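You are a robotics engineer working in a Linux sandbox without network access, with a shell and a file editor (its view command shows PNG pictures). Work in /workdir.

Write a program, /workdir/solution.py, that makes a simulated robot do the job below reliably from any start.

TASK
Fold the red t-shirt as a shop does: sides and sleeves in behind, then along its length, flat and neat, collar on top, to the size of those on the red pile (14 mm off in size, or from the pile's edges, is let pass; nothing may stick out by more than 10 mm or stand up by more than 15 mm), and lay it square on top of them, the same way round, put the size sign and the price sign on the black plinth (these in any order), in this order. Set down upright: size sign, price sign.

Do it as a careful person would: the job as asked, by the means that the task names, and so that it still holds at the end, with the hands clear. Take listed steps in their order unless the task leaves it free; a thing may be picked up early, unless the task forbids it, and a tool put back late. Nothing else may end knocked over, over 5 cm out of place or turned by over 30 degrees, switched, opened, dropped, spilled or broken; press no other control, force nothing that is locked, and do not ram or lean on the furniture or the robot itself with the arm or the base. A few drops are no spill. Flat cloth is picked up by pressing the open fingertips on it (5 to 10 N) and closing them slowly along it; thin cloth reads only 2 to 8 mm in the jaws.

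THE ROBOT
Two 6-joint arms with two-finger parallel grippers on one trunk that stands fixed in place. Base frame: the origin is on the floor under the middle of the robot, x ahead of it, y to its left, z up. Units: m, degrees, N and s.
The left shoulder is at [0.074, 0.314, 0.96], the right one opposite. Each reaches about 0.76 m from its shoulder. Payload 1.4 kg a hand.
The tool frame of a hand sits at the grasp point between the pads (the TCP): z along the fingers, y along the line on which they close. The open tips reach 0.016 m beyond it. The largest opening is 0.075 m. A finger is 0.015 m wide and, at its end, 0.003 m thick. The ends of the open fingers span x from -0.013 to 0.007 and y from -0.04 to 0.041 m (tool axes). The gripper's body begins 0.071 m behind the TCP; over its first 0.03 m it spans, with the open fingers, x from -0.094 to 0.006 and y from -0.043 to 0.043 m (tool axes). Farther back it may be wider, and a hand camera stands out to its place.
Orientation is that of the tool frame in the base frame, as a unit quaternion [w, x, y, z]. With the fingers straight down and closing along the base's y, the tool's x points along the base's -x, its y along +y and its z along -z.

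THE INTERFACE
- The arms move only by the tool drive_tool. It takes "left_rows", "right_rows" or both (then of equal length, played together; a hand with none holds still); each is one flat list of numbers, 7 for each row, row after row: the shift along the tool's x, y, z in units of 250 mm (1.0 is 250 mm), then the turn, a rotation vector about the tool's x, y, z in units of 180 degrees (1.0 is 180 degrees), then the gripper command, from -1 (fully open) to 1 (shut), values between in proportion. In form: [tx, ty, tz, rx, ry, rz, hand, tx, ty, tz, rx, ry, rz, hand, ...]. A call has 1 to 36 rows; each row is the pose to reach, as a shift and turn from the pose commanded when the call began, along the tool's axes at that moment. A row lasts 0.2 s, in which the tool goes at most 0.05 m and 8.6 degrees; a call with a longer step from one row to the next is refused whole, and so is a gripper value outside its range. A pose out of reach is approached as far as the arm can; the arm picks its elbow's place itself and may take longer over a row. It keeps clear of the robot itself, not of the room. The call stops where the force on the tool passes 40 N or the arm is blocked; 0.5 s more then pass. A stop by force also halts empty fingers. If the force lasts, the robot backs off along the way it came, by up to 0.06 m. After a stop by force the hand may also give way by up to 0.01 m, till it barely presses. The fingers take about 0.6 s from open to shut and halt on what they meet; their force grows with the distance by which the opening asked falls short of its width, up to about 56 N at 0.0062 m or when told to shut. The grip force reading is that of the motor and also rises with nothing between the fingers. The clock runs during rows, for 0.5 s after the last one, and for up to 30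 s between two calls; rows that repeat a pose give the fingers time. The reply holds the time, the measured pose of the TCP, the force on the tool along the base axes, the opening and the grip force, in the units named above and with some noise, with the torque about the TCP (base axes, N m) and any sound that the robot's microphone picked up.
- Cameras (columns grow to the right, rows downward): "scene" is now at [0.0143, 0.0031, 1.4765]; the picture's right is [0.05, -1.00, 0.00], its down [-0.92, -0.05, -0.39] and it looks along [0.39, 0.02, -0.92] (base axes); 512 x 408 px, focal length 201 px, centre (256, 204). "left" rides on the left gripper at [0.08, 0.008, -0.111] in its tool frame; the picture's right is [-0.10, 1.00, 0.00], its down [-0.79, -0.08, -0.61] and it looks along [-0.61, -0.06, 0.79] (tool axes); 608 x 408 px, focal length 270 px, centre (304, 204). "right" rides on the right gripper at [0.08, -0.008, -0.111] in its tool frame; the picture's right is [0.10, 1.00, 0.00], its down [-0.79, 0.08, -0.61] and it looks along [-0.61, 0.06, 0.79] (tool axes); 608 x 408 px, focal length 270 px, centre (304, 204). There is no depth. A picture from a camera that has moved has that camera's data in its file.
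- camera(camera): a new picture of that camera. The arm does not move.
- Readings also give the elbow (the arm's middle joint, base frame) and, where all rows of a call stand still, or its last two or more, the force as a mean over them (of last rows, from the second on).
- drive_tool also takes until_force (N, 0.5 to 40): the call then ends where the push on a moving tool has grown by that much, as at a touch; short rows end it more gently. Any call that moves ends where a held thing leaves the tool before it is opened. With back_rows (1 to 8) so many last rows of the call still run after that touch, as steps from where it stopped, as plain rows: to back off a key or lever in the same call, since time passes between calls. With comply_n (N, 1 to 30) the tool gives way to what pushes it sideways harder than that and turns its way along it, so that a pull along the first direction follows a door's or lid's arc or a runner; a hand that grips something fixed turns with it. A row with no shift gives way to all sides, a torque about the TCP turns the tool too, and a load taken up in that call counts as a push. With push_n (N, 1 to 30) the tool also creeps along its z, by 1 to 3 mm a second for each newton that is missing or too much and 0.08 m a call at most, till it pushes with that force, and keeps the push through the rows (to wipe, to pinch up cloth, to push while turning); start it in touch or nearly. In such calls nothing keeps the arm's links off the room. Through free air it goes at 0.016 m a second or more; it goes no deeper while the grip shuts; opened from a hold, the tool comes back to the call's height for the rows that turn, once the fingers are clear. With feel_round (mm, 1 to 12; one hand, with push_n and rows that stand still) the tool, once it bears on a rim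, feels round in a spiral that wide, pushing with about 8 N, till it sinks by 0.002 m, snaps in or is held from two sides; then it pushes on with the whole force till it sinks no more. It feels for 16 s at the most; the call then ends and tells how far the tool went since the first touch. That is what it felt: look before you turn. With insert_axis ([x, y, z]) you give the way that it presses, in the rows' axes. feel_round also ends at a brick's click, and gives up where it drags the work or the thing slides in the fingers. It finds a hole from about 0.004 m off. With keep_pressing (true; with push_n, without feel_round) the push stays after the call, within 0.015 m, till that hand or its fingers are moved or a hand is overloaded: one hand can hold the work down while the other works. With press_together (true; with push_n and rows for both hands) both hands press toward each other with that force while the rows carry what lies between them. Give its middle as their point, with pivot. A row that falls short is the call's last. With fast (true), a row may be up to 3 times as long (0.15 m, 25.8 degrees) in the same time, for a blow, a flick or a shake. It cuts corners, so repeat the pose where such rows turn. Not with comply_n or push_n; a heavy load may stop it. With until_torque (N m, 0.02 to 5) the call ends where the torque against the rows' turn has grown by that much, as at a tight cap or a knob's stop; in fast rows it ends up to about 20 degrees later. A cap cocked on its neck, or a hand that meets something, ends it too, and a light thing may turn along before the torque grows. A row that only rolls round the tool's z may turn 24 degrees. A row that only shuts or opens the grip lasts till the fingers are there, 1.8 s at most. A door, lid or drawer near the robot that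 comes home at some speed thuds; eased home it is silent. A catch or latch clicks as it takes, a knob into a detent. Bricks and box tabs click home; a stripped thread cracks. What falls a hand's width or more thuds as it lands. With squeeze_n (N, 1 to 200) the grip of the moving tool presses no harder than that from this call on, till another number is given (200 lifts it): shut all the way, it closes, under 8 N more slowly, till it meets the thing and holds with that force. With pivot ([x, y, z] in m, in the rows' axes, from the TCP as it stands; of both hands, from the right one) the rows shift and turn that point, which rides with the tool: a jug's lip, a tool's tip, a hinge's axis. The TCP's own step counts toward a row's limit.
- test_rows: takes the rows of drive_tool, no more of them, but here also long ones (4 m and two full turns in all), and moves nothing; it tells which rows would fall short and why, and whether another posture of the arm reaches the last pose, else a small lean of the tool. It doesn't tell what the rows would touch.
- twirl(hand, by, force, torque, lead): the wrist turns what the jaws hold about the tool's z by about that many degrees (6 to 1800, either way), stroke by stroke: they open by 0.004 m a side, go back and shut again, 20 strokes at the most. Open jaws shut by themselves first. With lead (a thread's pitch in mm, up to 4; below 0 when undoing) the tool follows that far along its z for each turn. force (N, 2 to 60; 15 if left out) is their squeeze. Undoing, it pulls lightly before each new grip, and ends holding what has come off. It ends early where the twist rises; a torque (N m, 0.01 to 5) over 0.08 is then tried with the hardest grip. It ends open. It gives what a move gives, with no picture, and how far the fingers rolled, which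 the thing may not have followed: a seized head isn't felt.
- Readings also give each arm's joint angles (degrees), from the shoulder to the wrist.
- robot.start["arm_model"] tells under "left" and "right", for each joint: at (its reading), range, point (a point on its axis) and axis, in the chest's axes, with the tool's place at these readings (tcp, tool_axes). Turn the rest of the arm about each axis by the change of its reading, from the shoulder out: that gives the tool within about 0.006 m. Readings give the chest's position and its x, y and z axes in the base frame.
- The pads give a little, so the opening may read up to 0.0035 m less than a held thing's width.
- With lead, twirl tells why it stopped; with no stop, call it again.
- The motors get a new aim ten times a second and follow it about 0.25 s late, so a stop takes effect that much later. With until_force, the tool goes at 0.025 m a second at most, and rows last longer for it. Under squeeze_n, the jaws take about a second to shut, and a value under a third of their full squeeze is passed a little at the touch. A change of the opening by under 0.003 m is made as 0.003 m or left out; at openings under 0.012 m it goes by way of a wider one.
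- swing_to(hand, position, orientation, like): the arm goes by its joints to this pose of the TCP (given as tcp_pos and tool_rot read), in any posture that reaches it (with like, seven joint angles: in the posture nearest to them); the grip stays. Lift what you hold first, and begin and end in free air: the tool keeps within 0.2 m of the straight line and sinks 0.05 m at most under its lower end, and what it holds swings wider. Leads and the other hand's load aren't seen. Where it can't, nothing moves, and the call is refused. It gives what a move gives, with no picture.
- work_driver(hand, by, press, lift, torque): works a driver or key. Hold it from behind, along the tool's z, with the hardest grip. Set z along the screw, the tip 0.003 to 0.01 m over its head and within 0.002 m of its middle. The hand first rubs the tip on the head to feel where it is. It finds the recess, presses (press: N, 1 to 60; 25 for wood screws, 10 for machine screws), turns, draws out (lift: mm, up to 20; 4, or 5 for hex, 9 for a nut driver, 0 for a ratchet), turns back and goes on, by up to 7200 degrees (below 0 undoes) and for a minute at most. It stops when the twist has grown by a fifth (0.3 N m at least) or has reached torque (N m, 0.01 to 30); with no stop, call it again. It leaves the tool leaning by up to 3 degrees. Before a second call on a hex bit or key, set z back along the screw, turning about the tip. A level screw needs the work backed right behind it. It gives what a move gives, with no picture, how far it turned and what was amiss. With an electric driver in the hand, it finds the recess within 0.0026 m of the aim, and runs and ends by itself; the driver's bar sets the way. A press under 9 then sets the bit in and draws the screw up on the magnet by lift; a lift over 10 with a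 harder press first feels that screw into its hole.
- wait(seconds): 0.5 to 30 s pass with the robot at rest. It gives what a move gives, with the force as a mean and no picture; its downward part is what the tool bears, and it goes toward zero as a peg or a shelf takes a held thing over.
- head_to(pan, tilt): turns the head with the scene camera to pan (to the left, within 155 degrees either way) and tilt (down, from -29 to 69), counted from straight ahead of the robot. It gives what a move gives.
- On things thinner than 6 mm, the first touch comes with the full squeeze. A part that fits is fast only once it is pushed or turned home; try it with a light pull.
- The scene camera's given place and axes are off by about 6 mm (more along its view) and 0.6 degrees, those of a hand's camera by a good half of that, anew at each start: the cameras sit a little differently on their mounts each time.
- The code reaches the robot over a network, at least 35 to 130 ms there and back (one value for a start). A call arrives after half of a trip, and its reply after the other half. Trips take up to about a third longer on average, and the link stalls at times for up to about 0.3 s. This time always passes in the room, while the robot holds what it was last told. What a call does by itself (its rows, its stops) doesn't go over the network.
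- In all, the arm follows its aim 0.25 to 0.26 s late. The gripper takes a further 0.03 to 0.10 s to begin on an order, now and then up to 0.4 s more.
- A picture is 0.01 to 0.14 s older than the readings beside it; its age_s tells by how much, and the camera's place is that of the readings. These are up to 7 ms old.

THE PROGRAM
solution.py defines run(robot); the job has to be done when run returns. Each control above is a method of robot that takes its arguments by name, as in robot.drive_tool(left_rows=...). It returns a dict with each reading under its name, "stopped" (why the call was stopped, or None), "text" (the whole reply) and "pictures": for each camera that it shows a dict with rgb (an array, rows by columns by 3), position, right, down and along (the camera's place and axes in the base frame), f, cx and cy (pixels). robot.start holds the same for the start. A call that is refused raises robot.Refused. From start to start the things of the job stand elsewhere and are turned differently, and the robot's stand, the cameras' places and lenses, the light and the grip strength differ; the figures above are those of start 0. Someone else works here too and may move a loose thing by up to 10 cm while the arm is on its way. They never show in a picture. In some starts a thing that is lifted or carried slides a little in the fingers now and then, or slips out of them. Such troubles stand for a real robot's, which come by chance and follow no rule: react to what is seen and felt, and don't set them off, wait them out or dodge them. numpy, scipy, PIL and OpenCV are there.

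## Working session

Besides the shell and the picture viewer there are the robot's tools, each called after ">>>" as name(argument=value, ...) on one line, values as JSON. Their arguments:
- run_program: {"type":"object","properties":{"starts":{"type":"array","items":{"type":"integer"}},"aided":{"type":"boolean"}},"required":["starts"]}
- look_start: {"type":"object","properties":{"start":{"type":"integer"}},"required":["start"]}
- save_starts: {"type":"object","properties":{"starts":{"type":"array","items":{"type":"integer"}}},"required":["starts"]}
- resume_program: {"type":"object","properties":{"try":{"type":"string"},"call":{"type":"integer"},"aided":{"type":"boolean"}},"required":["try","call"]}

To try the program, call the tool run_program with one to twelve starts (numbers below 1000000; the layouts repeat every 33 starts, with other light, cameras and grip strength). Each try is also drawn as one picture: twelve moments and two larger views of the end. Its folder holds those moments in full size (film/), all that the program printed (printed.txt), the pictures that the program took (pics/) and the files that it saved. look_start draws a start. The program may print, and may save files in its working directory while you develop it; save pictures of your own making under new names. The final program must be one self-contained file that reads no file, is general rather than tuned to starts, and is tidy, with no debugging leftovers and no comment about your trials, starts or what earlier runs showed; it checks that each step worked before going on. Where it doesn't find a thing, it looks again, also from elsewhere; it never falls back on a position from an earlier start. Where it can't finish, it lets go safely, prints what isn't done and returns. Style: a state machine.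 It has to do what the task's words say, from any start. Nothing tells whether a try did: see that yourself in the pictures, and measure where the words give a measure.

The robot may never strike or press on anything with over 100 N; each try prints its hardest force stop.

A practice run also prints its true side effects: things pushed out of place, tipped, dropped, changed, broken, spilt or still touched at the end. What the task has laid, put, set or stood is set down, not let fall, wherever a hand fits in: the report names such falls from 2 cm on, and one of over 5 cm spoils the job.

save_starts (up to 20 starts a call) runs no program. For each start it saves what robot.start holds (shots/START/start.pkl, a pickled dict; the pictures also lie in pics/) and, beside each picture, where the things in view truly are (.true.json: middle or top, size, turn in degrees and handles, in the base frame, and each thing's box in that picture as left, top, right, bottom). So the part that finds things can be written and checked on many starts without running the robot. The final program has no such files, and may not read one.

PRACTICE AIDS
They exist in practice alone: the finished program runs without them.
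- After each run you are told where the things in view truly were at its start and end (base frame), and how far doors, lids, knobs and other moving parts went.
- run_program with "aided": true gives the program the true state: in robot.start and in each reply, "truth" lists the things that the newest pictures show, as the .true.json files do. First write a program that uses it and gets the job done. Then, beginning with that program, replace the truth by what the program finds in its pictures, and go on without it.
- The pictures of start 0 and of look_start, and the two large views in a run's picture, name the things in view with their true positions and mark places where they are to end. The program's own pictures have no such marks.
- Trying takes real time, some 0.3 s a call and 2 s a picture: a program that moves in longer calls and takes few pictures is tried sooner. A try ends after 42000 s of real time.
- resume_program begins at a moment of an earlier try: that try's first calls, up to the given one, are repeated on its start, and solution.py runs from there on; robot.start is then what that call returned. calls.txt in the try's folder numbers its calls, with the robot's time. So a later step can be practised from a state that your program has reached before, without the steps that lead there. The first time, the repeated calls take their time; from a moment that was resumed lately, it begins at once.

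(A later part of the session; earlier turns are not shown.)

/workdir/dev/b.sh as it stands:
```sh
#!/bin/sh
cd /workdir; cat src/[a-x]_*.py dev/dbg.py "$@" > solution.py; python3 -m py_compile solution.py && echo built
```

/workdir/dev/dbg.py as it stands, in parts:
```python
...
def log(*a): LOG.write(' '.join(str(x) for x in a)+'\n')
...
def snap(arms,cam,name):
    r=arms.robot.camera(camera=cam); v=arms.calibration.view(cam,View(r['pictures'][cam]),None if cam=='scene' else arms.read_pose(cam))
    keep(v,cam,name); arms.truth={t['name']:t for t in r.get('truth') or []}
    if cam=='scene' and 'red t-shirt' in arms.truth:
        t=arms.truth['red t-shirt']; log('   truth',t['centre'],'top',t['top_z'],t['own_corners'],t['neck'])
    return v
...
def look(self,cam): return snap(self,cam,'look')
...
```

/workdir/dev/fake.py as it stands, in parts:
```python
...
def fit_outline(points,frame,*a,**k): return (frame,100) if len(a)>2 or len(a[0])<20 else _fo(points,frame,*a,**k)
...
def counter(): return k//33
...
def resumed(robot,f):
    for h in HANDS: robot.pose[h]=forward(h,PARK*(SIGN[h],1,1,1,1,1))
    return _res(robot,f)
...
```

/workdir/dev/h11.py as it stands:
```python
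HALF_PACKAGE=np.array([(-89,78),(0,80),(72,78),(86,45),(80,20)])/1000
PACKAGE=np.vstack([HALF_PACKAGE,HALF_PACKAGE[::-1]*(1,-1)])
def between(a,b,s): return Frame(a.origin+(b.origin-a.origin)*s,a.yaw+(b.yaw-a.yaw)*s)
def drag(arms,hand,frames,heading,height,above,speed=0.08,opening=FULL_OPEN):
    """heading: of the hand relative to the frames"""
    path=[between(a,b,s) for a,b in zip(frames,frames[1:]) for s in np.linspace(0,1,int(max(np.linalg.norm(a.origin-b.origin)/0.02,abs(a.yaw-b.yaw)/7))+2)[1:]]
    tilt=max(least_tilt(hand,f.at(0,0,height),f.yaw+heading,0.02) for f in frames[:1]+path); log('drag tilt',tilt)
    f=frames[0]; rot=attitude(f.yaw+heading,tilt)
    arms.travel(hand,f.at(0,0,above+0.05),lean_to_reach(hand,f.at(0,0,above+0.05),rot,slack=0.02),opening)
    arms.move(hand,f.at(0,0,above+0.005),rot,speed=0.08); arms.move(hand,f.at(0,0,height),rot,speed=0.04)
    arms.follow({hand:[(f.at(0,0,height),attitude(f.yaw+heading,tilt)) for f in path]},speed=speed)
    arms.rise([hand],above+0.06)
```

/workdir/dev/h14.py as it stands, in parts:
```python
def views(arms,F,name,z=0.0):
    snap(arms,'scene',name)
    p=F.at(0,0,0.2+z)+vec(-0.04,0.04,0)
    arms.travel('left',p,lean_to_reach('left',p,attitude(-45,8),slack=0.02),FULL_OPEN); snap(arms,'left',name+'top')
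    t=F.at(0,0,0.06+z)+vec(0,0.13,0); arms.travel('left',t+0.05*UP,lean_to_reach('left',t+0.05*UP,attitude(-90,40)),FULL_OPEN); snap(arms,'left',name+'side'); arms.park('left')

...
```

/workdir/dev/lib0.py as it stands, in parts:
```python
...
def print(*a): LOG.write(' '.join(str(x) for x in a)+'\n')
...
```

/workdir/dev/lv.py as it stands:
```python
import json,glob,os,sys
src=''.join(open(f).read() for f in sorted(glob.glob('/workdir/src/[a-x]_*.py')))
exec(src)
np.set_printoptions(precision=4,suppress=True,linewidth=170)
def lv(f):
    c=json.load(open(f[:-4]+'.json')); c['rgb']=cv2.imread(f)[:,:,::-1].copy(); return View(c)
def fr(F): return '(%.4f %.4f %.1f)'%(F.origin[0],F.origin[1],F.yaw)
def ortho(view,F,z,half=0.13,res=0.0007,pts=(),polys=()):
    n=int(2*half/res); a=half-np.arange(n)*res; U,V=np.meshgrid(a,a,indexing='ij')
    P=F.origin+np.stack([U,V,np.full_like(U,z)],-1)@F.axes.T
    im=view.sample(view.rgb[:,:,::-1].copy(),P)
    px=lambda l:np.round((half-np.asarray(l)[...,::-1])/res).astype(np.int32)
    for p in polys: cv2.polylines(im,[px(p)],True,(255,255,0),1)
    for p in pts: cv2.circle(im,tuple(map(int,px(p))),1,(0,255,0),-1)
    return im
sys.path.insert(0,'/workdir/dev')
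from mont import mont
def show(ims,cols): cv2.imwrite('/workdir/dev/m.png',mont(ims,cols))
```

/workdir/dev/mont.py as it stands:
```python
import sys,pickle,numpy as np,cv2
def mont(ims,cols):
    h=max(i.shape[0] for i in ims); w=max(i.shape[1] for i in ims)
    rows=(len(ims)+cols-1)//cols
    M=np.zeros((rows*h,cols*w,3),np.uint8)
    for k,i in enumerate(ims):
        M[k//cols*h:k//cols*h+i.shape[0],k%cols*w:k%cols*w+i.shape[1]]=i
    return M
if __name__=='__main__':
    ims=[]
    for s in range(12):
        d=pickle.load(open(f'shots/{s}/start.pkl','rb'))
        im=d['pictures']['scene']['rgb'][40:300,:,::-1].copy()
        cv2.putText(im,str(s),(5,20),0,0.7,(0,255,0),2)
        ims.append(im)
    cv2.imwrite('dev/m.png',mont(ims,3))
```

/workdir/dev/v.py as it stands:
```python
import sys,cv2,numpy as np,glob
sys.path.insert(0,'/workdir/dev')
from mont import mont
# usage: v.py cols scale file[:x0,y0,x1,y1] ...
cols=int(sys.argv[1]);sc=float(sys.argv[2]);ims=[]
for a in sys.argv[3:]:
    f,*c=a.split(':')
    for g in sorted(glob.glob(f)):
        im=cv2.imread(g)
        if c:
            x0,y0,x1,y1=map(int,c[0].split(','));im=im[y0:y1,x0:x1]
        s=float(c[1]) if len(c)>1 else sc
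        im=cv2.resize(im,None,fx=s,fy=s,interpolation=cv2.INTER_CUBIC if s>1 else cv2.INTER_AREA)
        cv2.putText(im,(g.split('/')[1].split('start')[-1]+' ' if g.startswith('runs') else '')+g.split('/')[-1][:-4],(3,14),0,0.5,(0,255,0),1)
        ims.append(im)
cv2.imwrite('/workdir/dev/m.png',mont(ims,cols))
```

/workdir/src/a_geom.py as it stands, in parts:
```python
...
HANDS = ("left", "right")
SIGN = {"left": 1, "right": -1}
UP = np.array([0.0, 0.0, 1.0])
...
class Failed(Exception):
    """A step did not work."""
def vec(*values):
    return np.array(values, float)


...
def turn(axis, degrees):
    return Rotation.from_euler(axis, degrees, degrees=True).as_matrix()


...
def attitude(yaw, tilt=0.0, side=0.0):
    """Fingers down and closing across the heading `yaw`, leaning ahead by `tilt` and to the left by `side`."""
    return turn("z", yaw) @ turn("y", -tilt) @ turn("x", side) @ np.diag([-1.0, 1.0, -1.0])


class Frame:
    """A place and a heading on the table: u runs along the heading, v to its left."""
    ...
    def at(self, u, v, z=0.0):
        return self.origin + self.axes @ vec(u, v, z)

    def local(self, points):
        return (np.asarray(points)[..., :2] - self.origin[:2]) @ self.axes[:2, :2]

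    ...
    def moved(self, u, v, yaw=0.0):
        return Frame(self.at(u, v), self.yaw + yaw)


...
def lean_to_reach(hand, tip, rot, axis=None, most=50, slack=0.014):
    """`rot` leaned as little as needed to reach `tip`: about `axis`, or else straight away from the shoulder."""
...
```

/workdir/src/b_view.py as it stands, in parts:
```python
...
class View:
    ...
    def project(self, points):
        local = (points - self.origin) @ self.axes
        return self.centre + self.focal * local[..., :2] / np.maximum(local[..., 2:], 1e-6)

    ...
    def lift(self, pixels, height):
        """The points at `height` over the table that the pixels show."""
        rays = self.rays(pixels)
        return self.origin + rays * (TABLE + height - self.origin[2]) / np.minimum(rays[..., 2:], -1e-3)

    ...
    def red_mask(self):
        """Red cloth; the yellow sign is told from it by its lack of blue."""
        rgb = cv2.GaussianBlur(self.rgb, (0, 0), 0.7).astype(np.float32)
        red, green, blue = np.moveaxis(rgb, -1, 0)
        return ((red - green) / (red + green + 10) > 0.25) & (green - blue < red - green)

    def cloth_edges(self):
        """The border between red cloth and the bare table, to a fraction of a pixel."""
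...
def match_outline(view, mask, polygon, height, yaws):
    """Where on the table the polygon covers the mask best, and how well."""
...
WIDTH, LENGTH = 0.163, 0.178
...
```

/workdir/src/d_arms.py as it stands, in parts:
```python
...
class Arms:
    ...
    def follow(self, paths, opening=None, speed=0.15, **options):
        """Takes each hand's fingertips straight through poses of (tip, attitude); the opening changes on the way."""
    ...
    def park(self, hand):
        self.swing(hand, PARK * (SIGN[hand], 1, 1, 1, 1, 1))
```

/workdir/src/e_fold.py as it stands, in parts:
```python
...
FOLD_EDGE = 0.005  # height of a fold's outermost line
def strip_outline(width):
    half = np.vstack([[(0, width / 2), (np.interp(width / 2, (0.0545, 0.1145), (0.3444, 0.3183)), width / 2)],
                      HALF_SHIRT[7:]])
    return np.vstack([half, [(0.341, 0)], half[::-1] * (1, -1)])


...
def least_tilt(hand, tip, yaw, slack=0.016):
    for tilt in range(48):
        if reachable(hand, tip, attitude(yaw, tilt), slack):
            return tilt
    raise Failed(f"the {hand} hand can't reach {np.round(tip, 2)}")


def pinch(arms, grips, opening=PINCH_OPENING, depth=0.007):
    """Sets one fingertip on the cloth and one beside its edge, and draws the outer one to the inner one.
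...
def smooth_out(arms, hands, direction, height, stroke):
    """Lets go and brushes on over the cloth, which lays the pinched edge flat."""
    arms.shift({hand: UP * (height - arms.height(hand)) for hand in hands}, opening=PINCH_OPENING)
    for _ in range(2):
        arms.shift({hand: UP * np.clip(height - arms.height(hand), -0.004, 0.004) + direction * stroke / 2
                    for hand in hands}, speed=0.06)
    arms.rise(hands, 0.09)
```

View /workdir/dev/m.png

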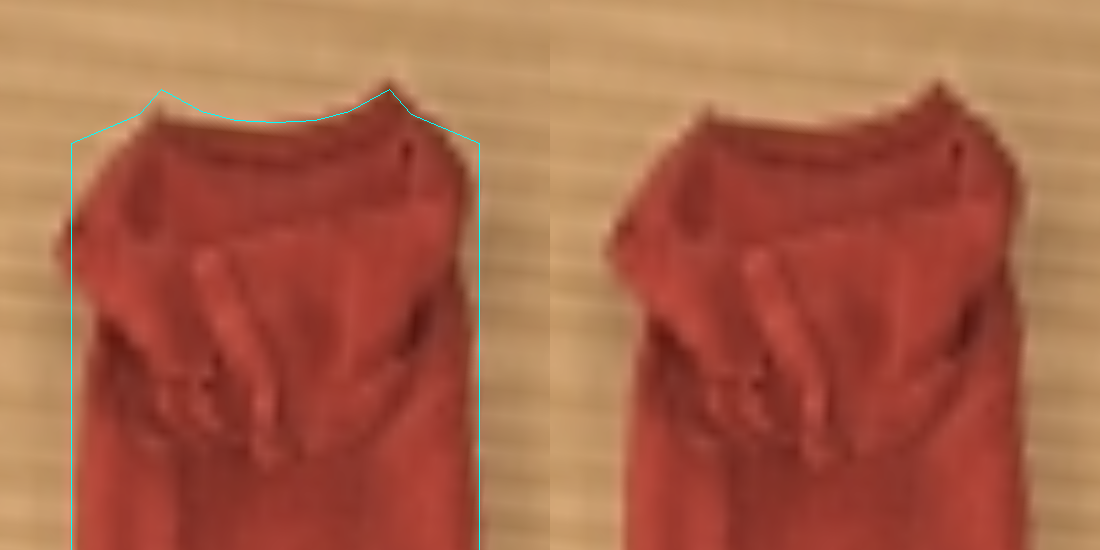

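```bash
cd /workdir; cat > dev/h15.py <<'E'
def find_strip(arms,guess):
    v=arms.look('scene'); P=strip_outline(WIDTH)
    m=view_blob(v,guess.at(0.18,0)); sc,f=match_outline(v,m,P,FOLD_EDGE,guess.yaw+np.arange(-45,46,3))
    f,n=fit_outline(v.lift(v.cloth_edges(),FOLD_EDGE),f,P); log('strip',fr(f),n,sc); return f
def view_blob(v,p):
    labels,_=ndimage.label(v.red_mask()); c,r=np.round(v.project(p)).astype(int); return labels==labels[r,c]
def shoulder_point(local,s,vg):
    p=local*(1,s); p=p[(p[:,0]>0.27)&(p[:,0]<0.38)&(p[:,1]>0.046)&(p[:,1]<0.074)]
    d=p@vec(-1,1)/2**.5; n=p@vec(1,1)/2**.5; sl,off=stats.siegelslopes(n,d)
    ang=45-np.degrees(np.arctan(sl))  # bearing of the outward normal
    t=vec(-1+sl,1+sl); p0=off*vec(1,1)/2**.5; e=p0+t*(vg-p0[1])/t[1]
    return e,ang
def shoulder_fold(arms,strip,vg=0.06,arc=0.6,zend=0.03,sweep=0.02,spread=0.004,m=0.1725,depth=0.008,speed=0.12,opening=0.034,h1=95,inset=0.002):
    log('SH',{k:v for k,v in locals().items() if isinstance(v,(float,int,str,tuple))})
    v=arms.look('scene'); local=strip.local(v.lift(v.cloth_edges(),FOLD_EDGE)); grips={}; h0={}; tilt={}
    for h in HANDS:
        s=SIGN[h]; e,ang=shoulder_point(local,s,vg); log(h,e,ang); h0[h]=90-np.clip(ang,25,42)
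        edge=strip.at(e[0],s*e[1]); yaw=strip.yaw-s*h0[h]
        tilt[h]=max(30,least_tilt(h,edge+0.04*UP,yaw,0.018)); rot=attitude(yaw,tilt[h]); inward=-s*rot[:,1]
        grips[h]=(edge+inward*inset-turn('z',yaw)[:,0]*0.004,inward,rot)
    ok=pinch(arms,grips,opening,depth)
    snap(arms,'right','sh'); snap(arms,'left','sh')
    if not ok: raise Failed('shoulder pinch')
    g={h:strip.local(arms.tip(h)[0]) for h in HANDS}; log(' g',g,tilt); u0=np.mean([g[h][0] for h in HANDS])
    R=u0-m; paths={h:[] for h in HANDS}
    for sh in np.linspace(0,1,17)[1:]:
        over,up=(1-np.cos(np.pi*sh))/2,np.sin(np.pi*sh)
        for h in HANDS:
            s=SIGN[h]; goal=2*m-g[h][0]+0.005
            tip=strip.at(g[h][0]+(goal-g[h][0])*over,g[h][1]+s*spread*min(1,3*sh),arc*R*up+zend*sh)
            paths[h].append((tip,lean_to_reach(h,tip,attitude(strip.yaw-(h0[h]+(h1-h0[h])*over)*s,tilt[h]+(32-tilt[h])*over),slack=0.016)))
    arms.follow({h:paths[h][:10] for h in HANDS},speed=speed); snap(arms,'right','mid')
    arms.follow({h:paths[h][10:] for h in HANDS},speed=speed); snap(arms,'right','end'); snap(arms,'scene','end')
    smooth_out(arms,HANDS,-strip.axes[:,0],sweep,0.05)
    for h in HANDS: arms.park(h)
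    return strip.moved(0.08,0,180)
E
cat > dev/e15.py <<'E'
def run(robot):
    k=counter()
    arms=resumed(robot,'013_start229')
    try:
        strip=Frame((0.2726,0.0171),0.6)
        pk=shoulder_fold(arms,strip,**[dict(),dict()][k])
        views(arms,pk,'folded')
    except Exception as e:
        import traceback; log(traceback.format_exc())
E
python3 - <<'E'
exec(open('dev/lv.py').read()); exec(open('dev/h15.py').read())
F=Frame((0.2726,0.0171),0.6)
v=lv('runs/021_start229/v02_look_s.png'); l=F.local(v.lift(v.cloth_edges(),FOLD_EDGE))
print(shoulder_point(l,1,0.06),shoulder_point(l,-1,0.06))
E
echo 'def shoulder_point(local,s,vg): return vec(0.33,0.06),40' > /tmp/stub.py; dev/b.sh dev/h11.py dev/h12.py dev/h14.py dev/h15.py dev/e15.py /tmp/stub.py; python3 dev/fake.py 31 30;  dev/b.sh dev/h11.py dev/h12.py dev/h14.py dev/h15.py dev/e15.py; echo 0 > dev/counter
```

```text
(array([0.3281, 0.06  ]), np.float64(47.48360427880074)) (array([0.3312, 0.06  ]), np.float64(64.33673157778505))
built
  #6 t=12.9 r n=3 tip=[589.1 -33.   -8. ] d=[-0. -0.  0.] z=[ 0.35  0.42 -0.84] F=[0, 0, 0] w=34.0 gf=0 wall=0   
  #7 t=14.6 l n=6 tip=[574.8  62.4  -7.7] d=[-0.  0.  0.] z=[ 0.33 -0.38 -0.87] F=[0, 0, 0] w=3.0 gf=0 wall=0   
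  #7 t=14.6 r n=6 tip=[575.9 -22.   -7.9] d=[-0. -0.  0.] z=[ 0.35  0.42 -0.84] F=[0, 0, 0] w=3.0 gf=0 wall=0   
  pic v02_sh_r
  pic v03_sh_l
 g {'left': array([0.3027, 0.0421]), 'right': array([ 0.3029, -0.0422])} {'left': 30, 'right': 33}
  #10 t=17.9 l n=14 tip=[398.2  64.5  91. ] d=[-0.  0.  0.] z=[ 0.09 -0.51 -0.85] F=[0, 0, 0] w=3.0 gf=0 wall=0   
  #10 t=17.9 r n=14 tip=[399.1 -27.8  91. ] d=[-0. -0.  0.] z=[ 0.08  0.53 -0.85] F=[0, 0, 0] w=3.0 gf=0 wall=0   
  pic v04_mid_r
  #12 t=19.6 l n=6 tip=[319.4  63.7  30. ] d=[-0.  0.  0.] z=[-0.04 -0.53 -0.85] F=[0, 0, 0] w=3.0 gf=0 wall=0   
  #12 t=19.6 r n=6 tip=[320.2 -28.7  30. ] d=[-0. -0.  0.] z=[-0.05  0.53 -0.85] F=[0, 0, 0] w=3.0 gf=0 wall=0   
  pic v05_end_r
  pic v06_end_s
  #15 t=20.3 l n=1 tip=[319.4  63.7  20. ] d=[-0.  0.  0.] z=[-0.04 -0.53 -0.85] F=[0, 0, 0] w=30.0 gf=0 wall=0   
  #15 t=20.3 r n=1 tip=[320.2 -28.7  20. ] d=[-0. -0.  0.] z=[-0.05  0.53 -0.85] F=[0, 0, 0] w=30.0 gf=0 wall=0   
  #16 t=21.4 l n=3 tip=[294.4  63.4  20. ] d=[-0.  0.  0.] z=[-0.04 -0.53 -0.85] F=[0, 0, 0] w=30.0 gf=0 wall=0   
  #16 t=21.4 r n=3 tip=[295.2 -28.9  20. ] d=[-0. -0.  0.] z=[-0.05  0.53 -0.85] F=[0, 0, 0] w=30.0 gf=0 wall=0   
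  #17 t=22.5 l n=3 tip=[269.4  63.2  20. ] d=[-0.  0.  0.] z=[-0.04 -0.53 -0.85] F=[0, 0, 0] w=30.0 gf=0 wall=0   
  #17 t=22.5 r n=3 tip=[270.2 -29.2  20. ] d=[-0. -0.  0.] z=[-0.05  0.53 -0.85] F=[0, 0, 0] w=30.0 gf=0 wall=0   
  #18 t=23.6 l n=3 tip=[269.4  63.2  90. ] d=[-0.  0.  0.] z=[-0.04 -0.53 -0.85] F=[0, 0, 0] w=30.0 gf=0 wall=0   
  #18 t=23.6 r n=3 tip=[270.2 -29.2  90. ] d=[-0. -0.  0.] z=[-0.05  0.53 -0.85] F=[0, 0, 0] w=30.0 gf=0 wall=0   
  #19 t=29.9 l n=29 tip=[194.1 591.4 233.8] d=[-0.  0.  0.] z=[ 0.04  0.11 -0.99] F=[0, 0, 0] w=30.0 gf=0 wall=1   
  #20 t=36.4 r n=30 tip=[ 192.9 -578.2  232.3] d=[ 0. -0.  0.] z=[ 0.05 -0.05 -1.  ] F=[0, 0, 0] w=30.0 gf=0 wall=1   
  pic v07_folded_s
  #22 t=40.9 l n=20 tip=[312.6  57.9 200. ] d=[-0.  0.  0.] z=[ 0.1  -0.1  -0.99] F=[0, 0, 0] w=75.0 gf=0 wall=1   
  pic v08_foldedtop_l
  #24 t=43.8 l n=12 tip=[352.6 147.9 110. ] d=[-0.  0.  0.] z=[-0.   -0.64 -0.77] F=[0, 0, 0] w=75.0 gf=0 wall=1   
  pic v09_foldedside_l
  #26 t=49.7 l n=27 tip=[194.1 591.4 233.8] d=[-0.  0.  0.] z=[ 0.04  0.11 -0.99] F=[0, 0, 0] w=75.0 gf=0 wall=1   

built
```

>>> resume_program(try="021_start229", call=85, aided=true)

```text
start 229: the program ran to its end; ended at 194 s after 26 calls; force stops 0; side effects: none; picture: runs/023_start229/film.png
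truly, at the start (base frame, m): red t-shirt middle [0.51, 0.028, 0.742], its own corners (two of the hem, then the upper outer ends) [[0.32, -0.097, 0.742], [0.335, 0.172, 0.745], [0.609, 0.232, 0.743], [0.586, -0.186, 0.743]], the middle of its top edge [0.67, 0.019, 0.742], 100% lying open; size sign middle [0.4, 0.465, 0.761], turned -28.0 degrees; black plinth top [0.365, -0.34, 0.755], turned -90.0 degrees; price sign middle [0.527, 0.283, 0.761], turned 75.0 degrees; folded red t-shirt middle [0.522, -0.304, 0.77], turned -96.0 degrees; folded red t-shirt middle [0.518, -0.306, 0.75], turned -99.0 degrees
truly, at the end (base frame, m): red t-shirt middle [0.337, 0.015, 0.753], its own corners (two of the hem, then the upper outer ends) [[0.274, -0.029, 0.751], [0.274, 0.066, 0.754], [0.369, 0.099, 0.752], [0.312, -0.07, 0.75]], the middle of its top edge [0.242, 0.008, 0.726], 34% lying open; size sign middle [0.4, 0.465, 0.761], turned -28.0 degrees; black plinth top [0.365, -0.34, 0.755], turned -90.0 degrees; price sign middle [0.527, 0.283, 0.761], turned 75.0 degrees
```

```bash
cd /workdir; cut -c1-200 runs/023*/log.txt | grep -v "n=2[0-9]"; python3 dev/v.py 3 0.8 runs/023_start229/v0[2345]*.png runs/023_start229/v0[89]*.png 'runs/023_start229/v0[167]*.png:160,160,320,300:3'
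```

```text
SH {'vg': 0.06, 'arc': 0.6, 'zend': 0.03, 'sweep': 0.02, 'spread': 0.004, 'm': 0.1725, 'depth': 0.008, 'speed': 0.12, 'opening': 0.034, 'h1': 95, 'inset': 0.002}
  pic v01_look_s
   truth [0.443, 0.02, 0.747] top 0.779 [[0.263, -0.012, 0.753], [0.262, 0.061, 0.749], [0.544, 0.014, 0.753], [0.537, 0.042, 0.766]] [0.602, 0.02, 0.742]
left [0.3294 0.06  ] 48.339902550424966
right [0.3364 0.06  ] 56.82169853820334
  #5 t=152.4 l n=3 tip=[584.3  78.3   7.8] d=[-3.  5.  0.] z=[ 0.33 -0.35 -0.88] F=[-0.9, 1.6, 0.0] w=33.8 gf=0.0 wall=43   
  #5 t=152.4 r n=3 tip=[597.8 -34.7  10.5] d=[ 2. -2.  3.] z=[ 0.38  0.41 -0.83] F=[-1.9, -3.4, 2.9] w=33.4 gf=0.0 wall=43   
  #6 t=153.6 l n=3 tip=[585.4  77.2  -0.1] d=[-2.  4.  8.] z=[ 0.33 -0.36 -0.87] F=[-3.1, 5.3, 13.9] w=33.8 gf=0.2 wall=52   
  #6 t=153.6 r n=3 tip=[603.6 -32.1   0.7] d=[7. 0. 9.] z=[ 0.4   0.42 -0.82] F=[-4.6, -4.3, 8.0] w=33.4 gf=0.0 wall=52   
  #7 t=155.4 l n=6 tip=[585.8  64.5   0.6] d=[11.  3.  8.] z=[ 0.37 -0.37 -0.85] F=[-9.3, 10.1, 8.7] w=2.6 gf=37.4 wall=67   
  #7 t=155.4 r n=6 tip=[598.5 -22.8   1.5] d=[15. -2.  9.] z=[ 0.42  0.42 -0.8 ] F=[6.1, -4.0, 6.6] w=2.2 gf=43.8 wall=67   
  pic v02_sh_r
  pic v03_sh_l
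 g {'left': array([0.3137, 0.0441]), 'right': array([ 0.3255, -0.0433])} {'left': 30, 'right': 34}
  #10 t=159.6 l n=17 tip=[394.9  67.7  99.7] d=[ 1.  1. -0.] z=[ 0.09 -0.51 -0.86] F=[3.3, -1.2, -1.9] w=2.4 gf=36.9 wall=98   
  #10 t=159.6 r n=17 tip=[390.3 -29.2 100.8] d=[-0. -0.  0.] z=[ 0.09  0.53 -0.84] F=[5.5, 2.6, -0.5] w=2.2 gf=43.8 wall=98   
  pic v04_mid_r
  #12 t=162.0 l n=8 tip=[309.6  65.4  31.5] d=[ 1. -0.  2.] z=[-0.04 -0.53 -0.85] F=[1.4, -1.6, -0.2] w=2.4 gf=36.7 wall=120   
  #12 t=162.0 r n=8 tip=[298.4 -29.5  31.6] d=[1. 0. 2.] z=[-0.04  0.53 -0.85] F=[-0.2, -1.3, 1.5] w=2.2 gf=44.1 wall=120   
  pic v05_end_r
  pic v06_end_s
   truth [0.341, 0.016, 0.756] top 0.798 [[0.275, -0.029, 0.752], [0.277, 0.066, 0.756], [0.369, 0.098, 0.752], [0.313, -0.07, 0.75]] [0.313, 0.005, 0.776]
  #15 t=163.4 l n=1 tip=[308.9  65.8  20.1] d=[1. 0. 2.] z=[-0.04 -0.53 -0.85] F=[0.0, 0.8, 2.2] w=29.6 gf=0.0 wall=137   
  #15 t=163.4 r n=1 tip=[298.6 -30.2  19.6] d=[ 1. -0.  1.] z=[-0.05  0.53 -0.85] F=[-0.4, 1.0, 1.8] w=30.4 gf=0.0 wall=137   
  #16 t=164.6 l n=3 tip=[283.7  65.1  18.4] d=[ 0. -0.  0.] z=[-0.05 -0.53 -0.85] F=[2.3, -0.5, -2.0] w=29.6 gf=0.0 wall=147   
  #16 t=164.6 r n=3 tip=[273.7 -29.2  17.8] d=[ 1.  1. -1.] z=[-0.06  0.53 -0.84] F=[1.9, 1.0, -0.4] w=30.4 gf=0.5 wall=147   
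  #17 t=165.8 l n=3 tip=[258.   65.4  20.6] d=[-0.  0.  1.] z=[-0.05 -0.53 -0.85] F=[2.1, -0.8, -1.3] w=29.6 gf=0.1 wall=155   
  #17 t=165.8 r n=3 tip=[246.4 -29.5  20.1] d=[-1.  1. -1.] z=[-0.06  0.52 -0.85] F=[2.5, 0.6, -1.3] w=30.4 gf=0.0 wall=155   
  #18 t=167.0 l n=3 tip=[258.3  63.7  90.6] d=[-0. -1.  1.] z=[-0.04 -0.53 -0.85] F=[0.2, 0.5, -2.0] w=29.6 gf=0.1 wall=166   
  #18 t=167.0 r n=3 tip=[246.8 -31.6  89.9] d=[-1. -1. -1.] z=[-0.05  0.53 -0.85] F=[0.5, 0.6, -2.4] w=30.4 gf=0.0 wall=166   
  #20 t=180.4 r n=30 tip=[ 191.9 -577.8  232.5] d=[-1.  0.  0.] z=[ 0.05 -0.05 -1.  ] F=[-0.5, 2.9, -2.7] w=30.4 gf=0.1 wall=175   
  pic v07_folded_s
   truth [0.337, 0.015, 0.753] top 0.787 [[0.274, -0.029, 0.751], [0.274, 0.066, 0.754], [0.369, 0.099, 0.752], [0.312, -0.07, 0.75]] [0.242, 0.008, 0.726]
  pic v08_foldedtop_l
  #24 t=188.2 l n=12 tip=[351.9 148.1 111.1] d=[-1.  0.  1.] z=[ 0.   -0.64 -0.77] F=[-0.1, -1.9, 1.9] w=74.4 gf=0.0 wall=180   
  pic v09_foldedside_l
```

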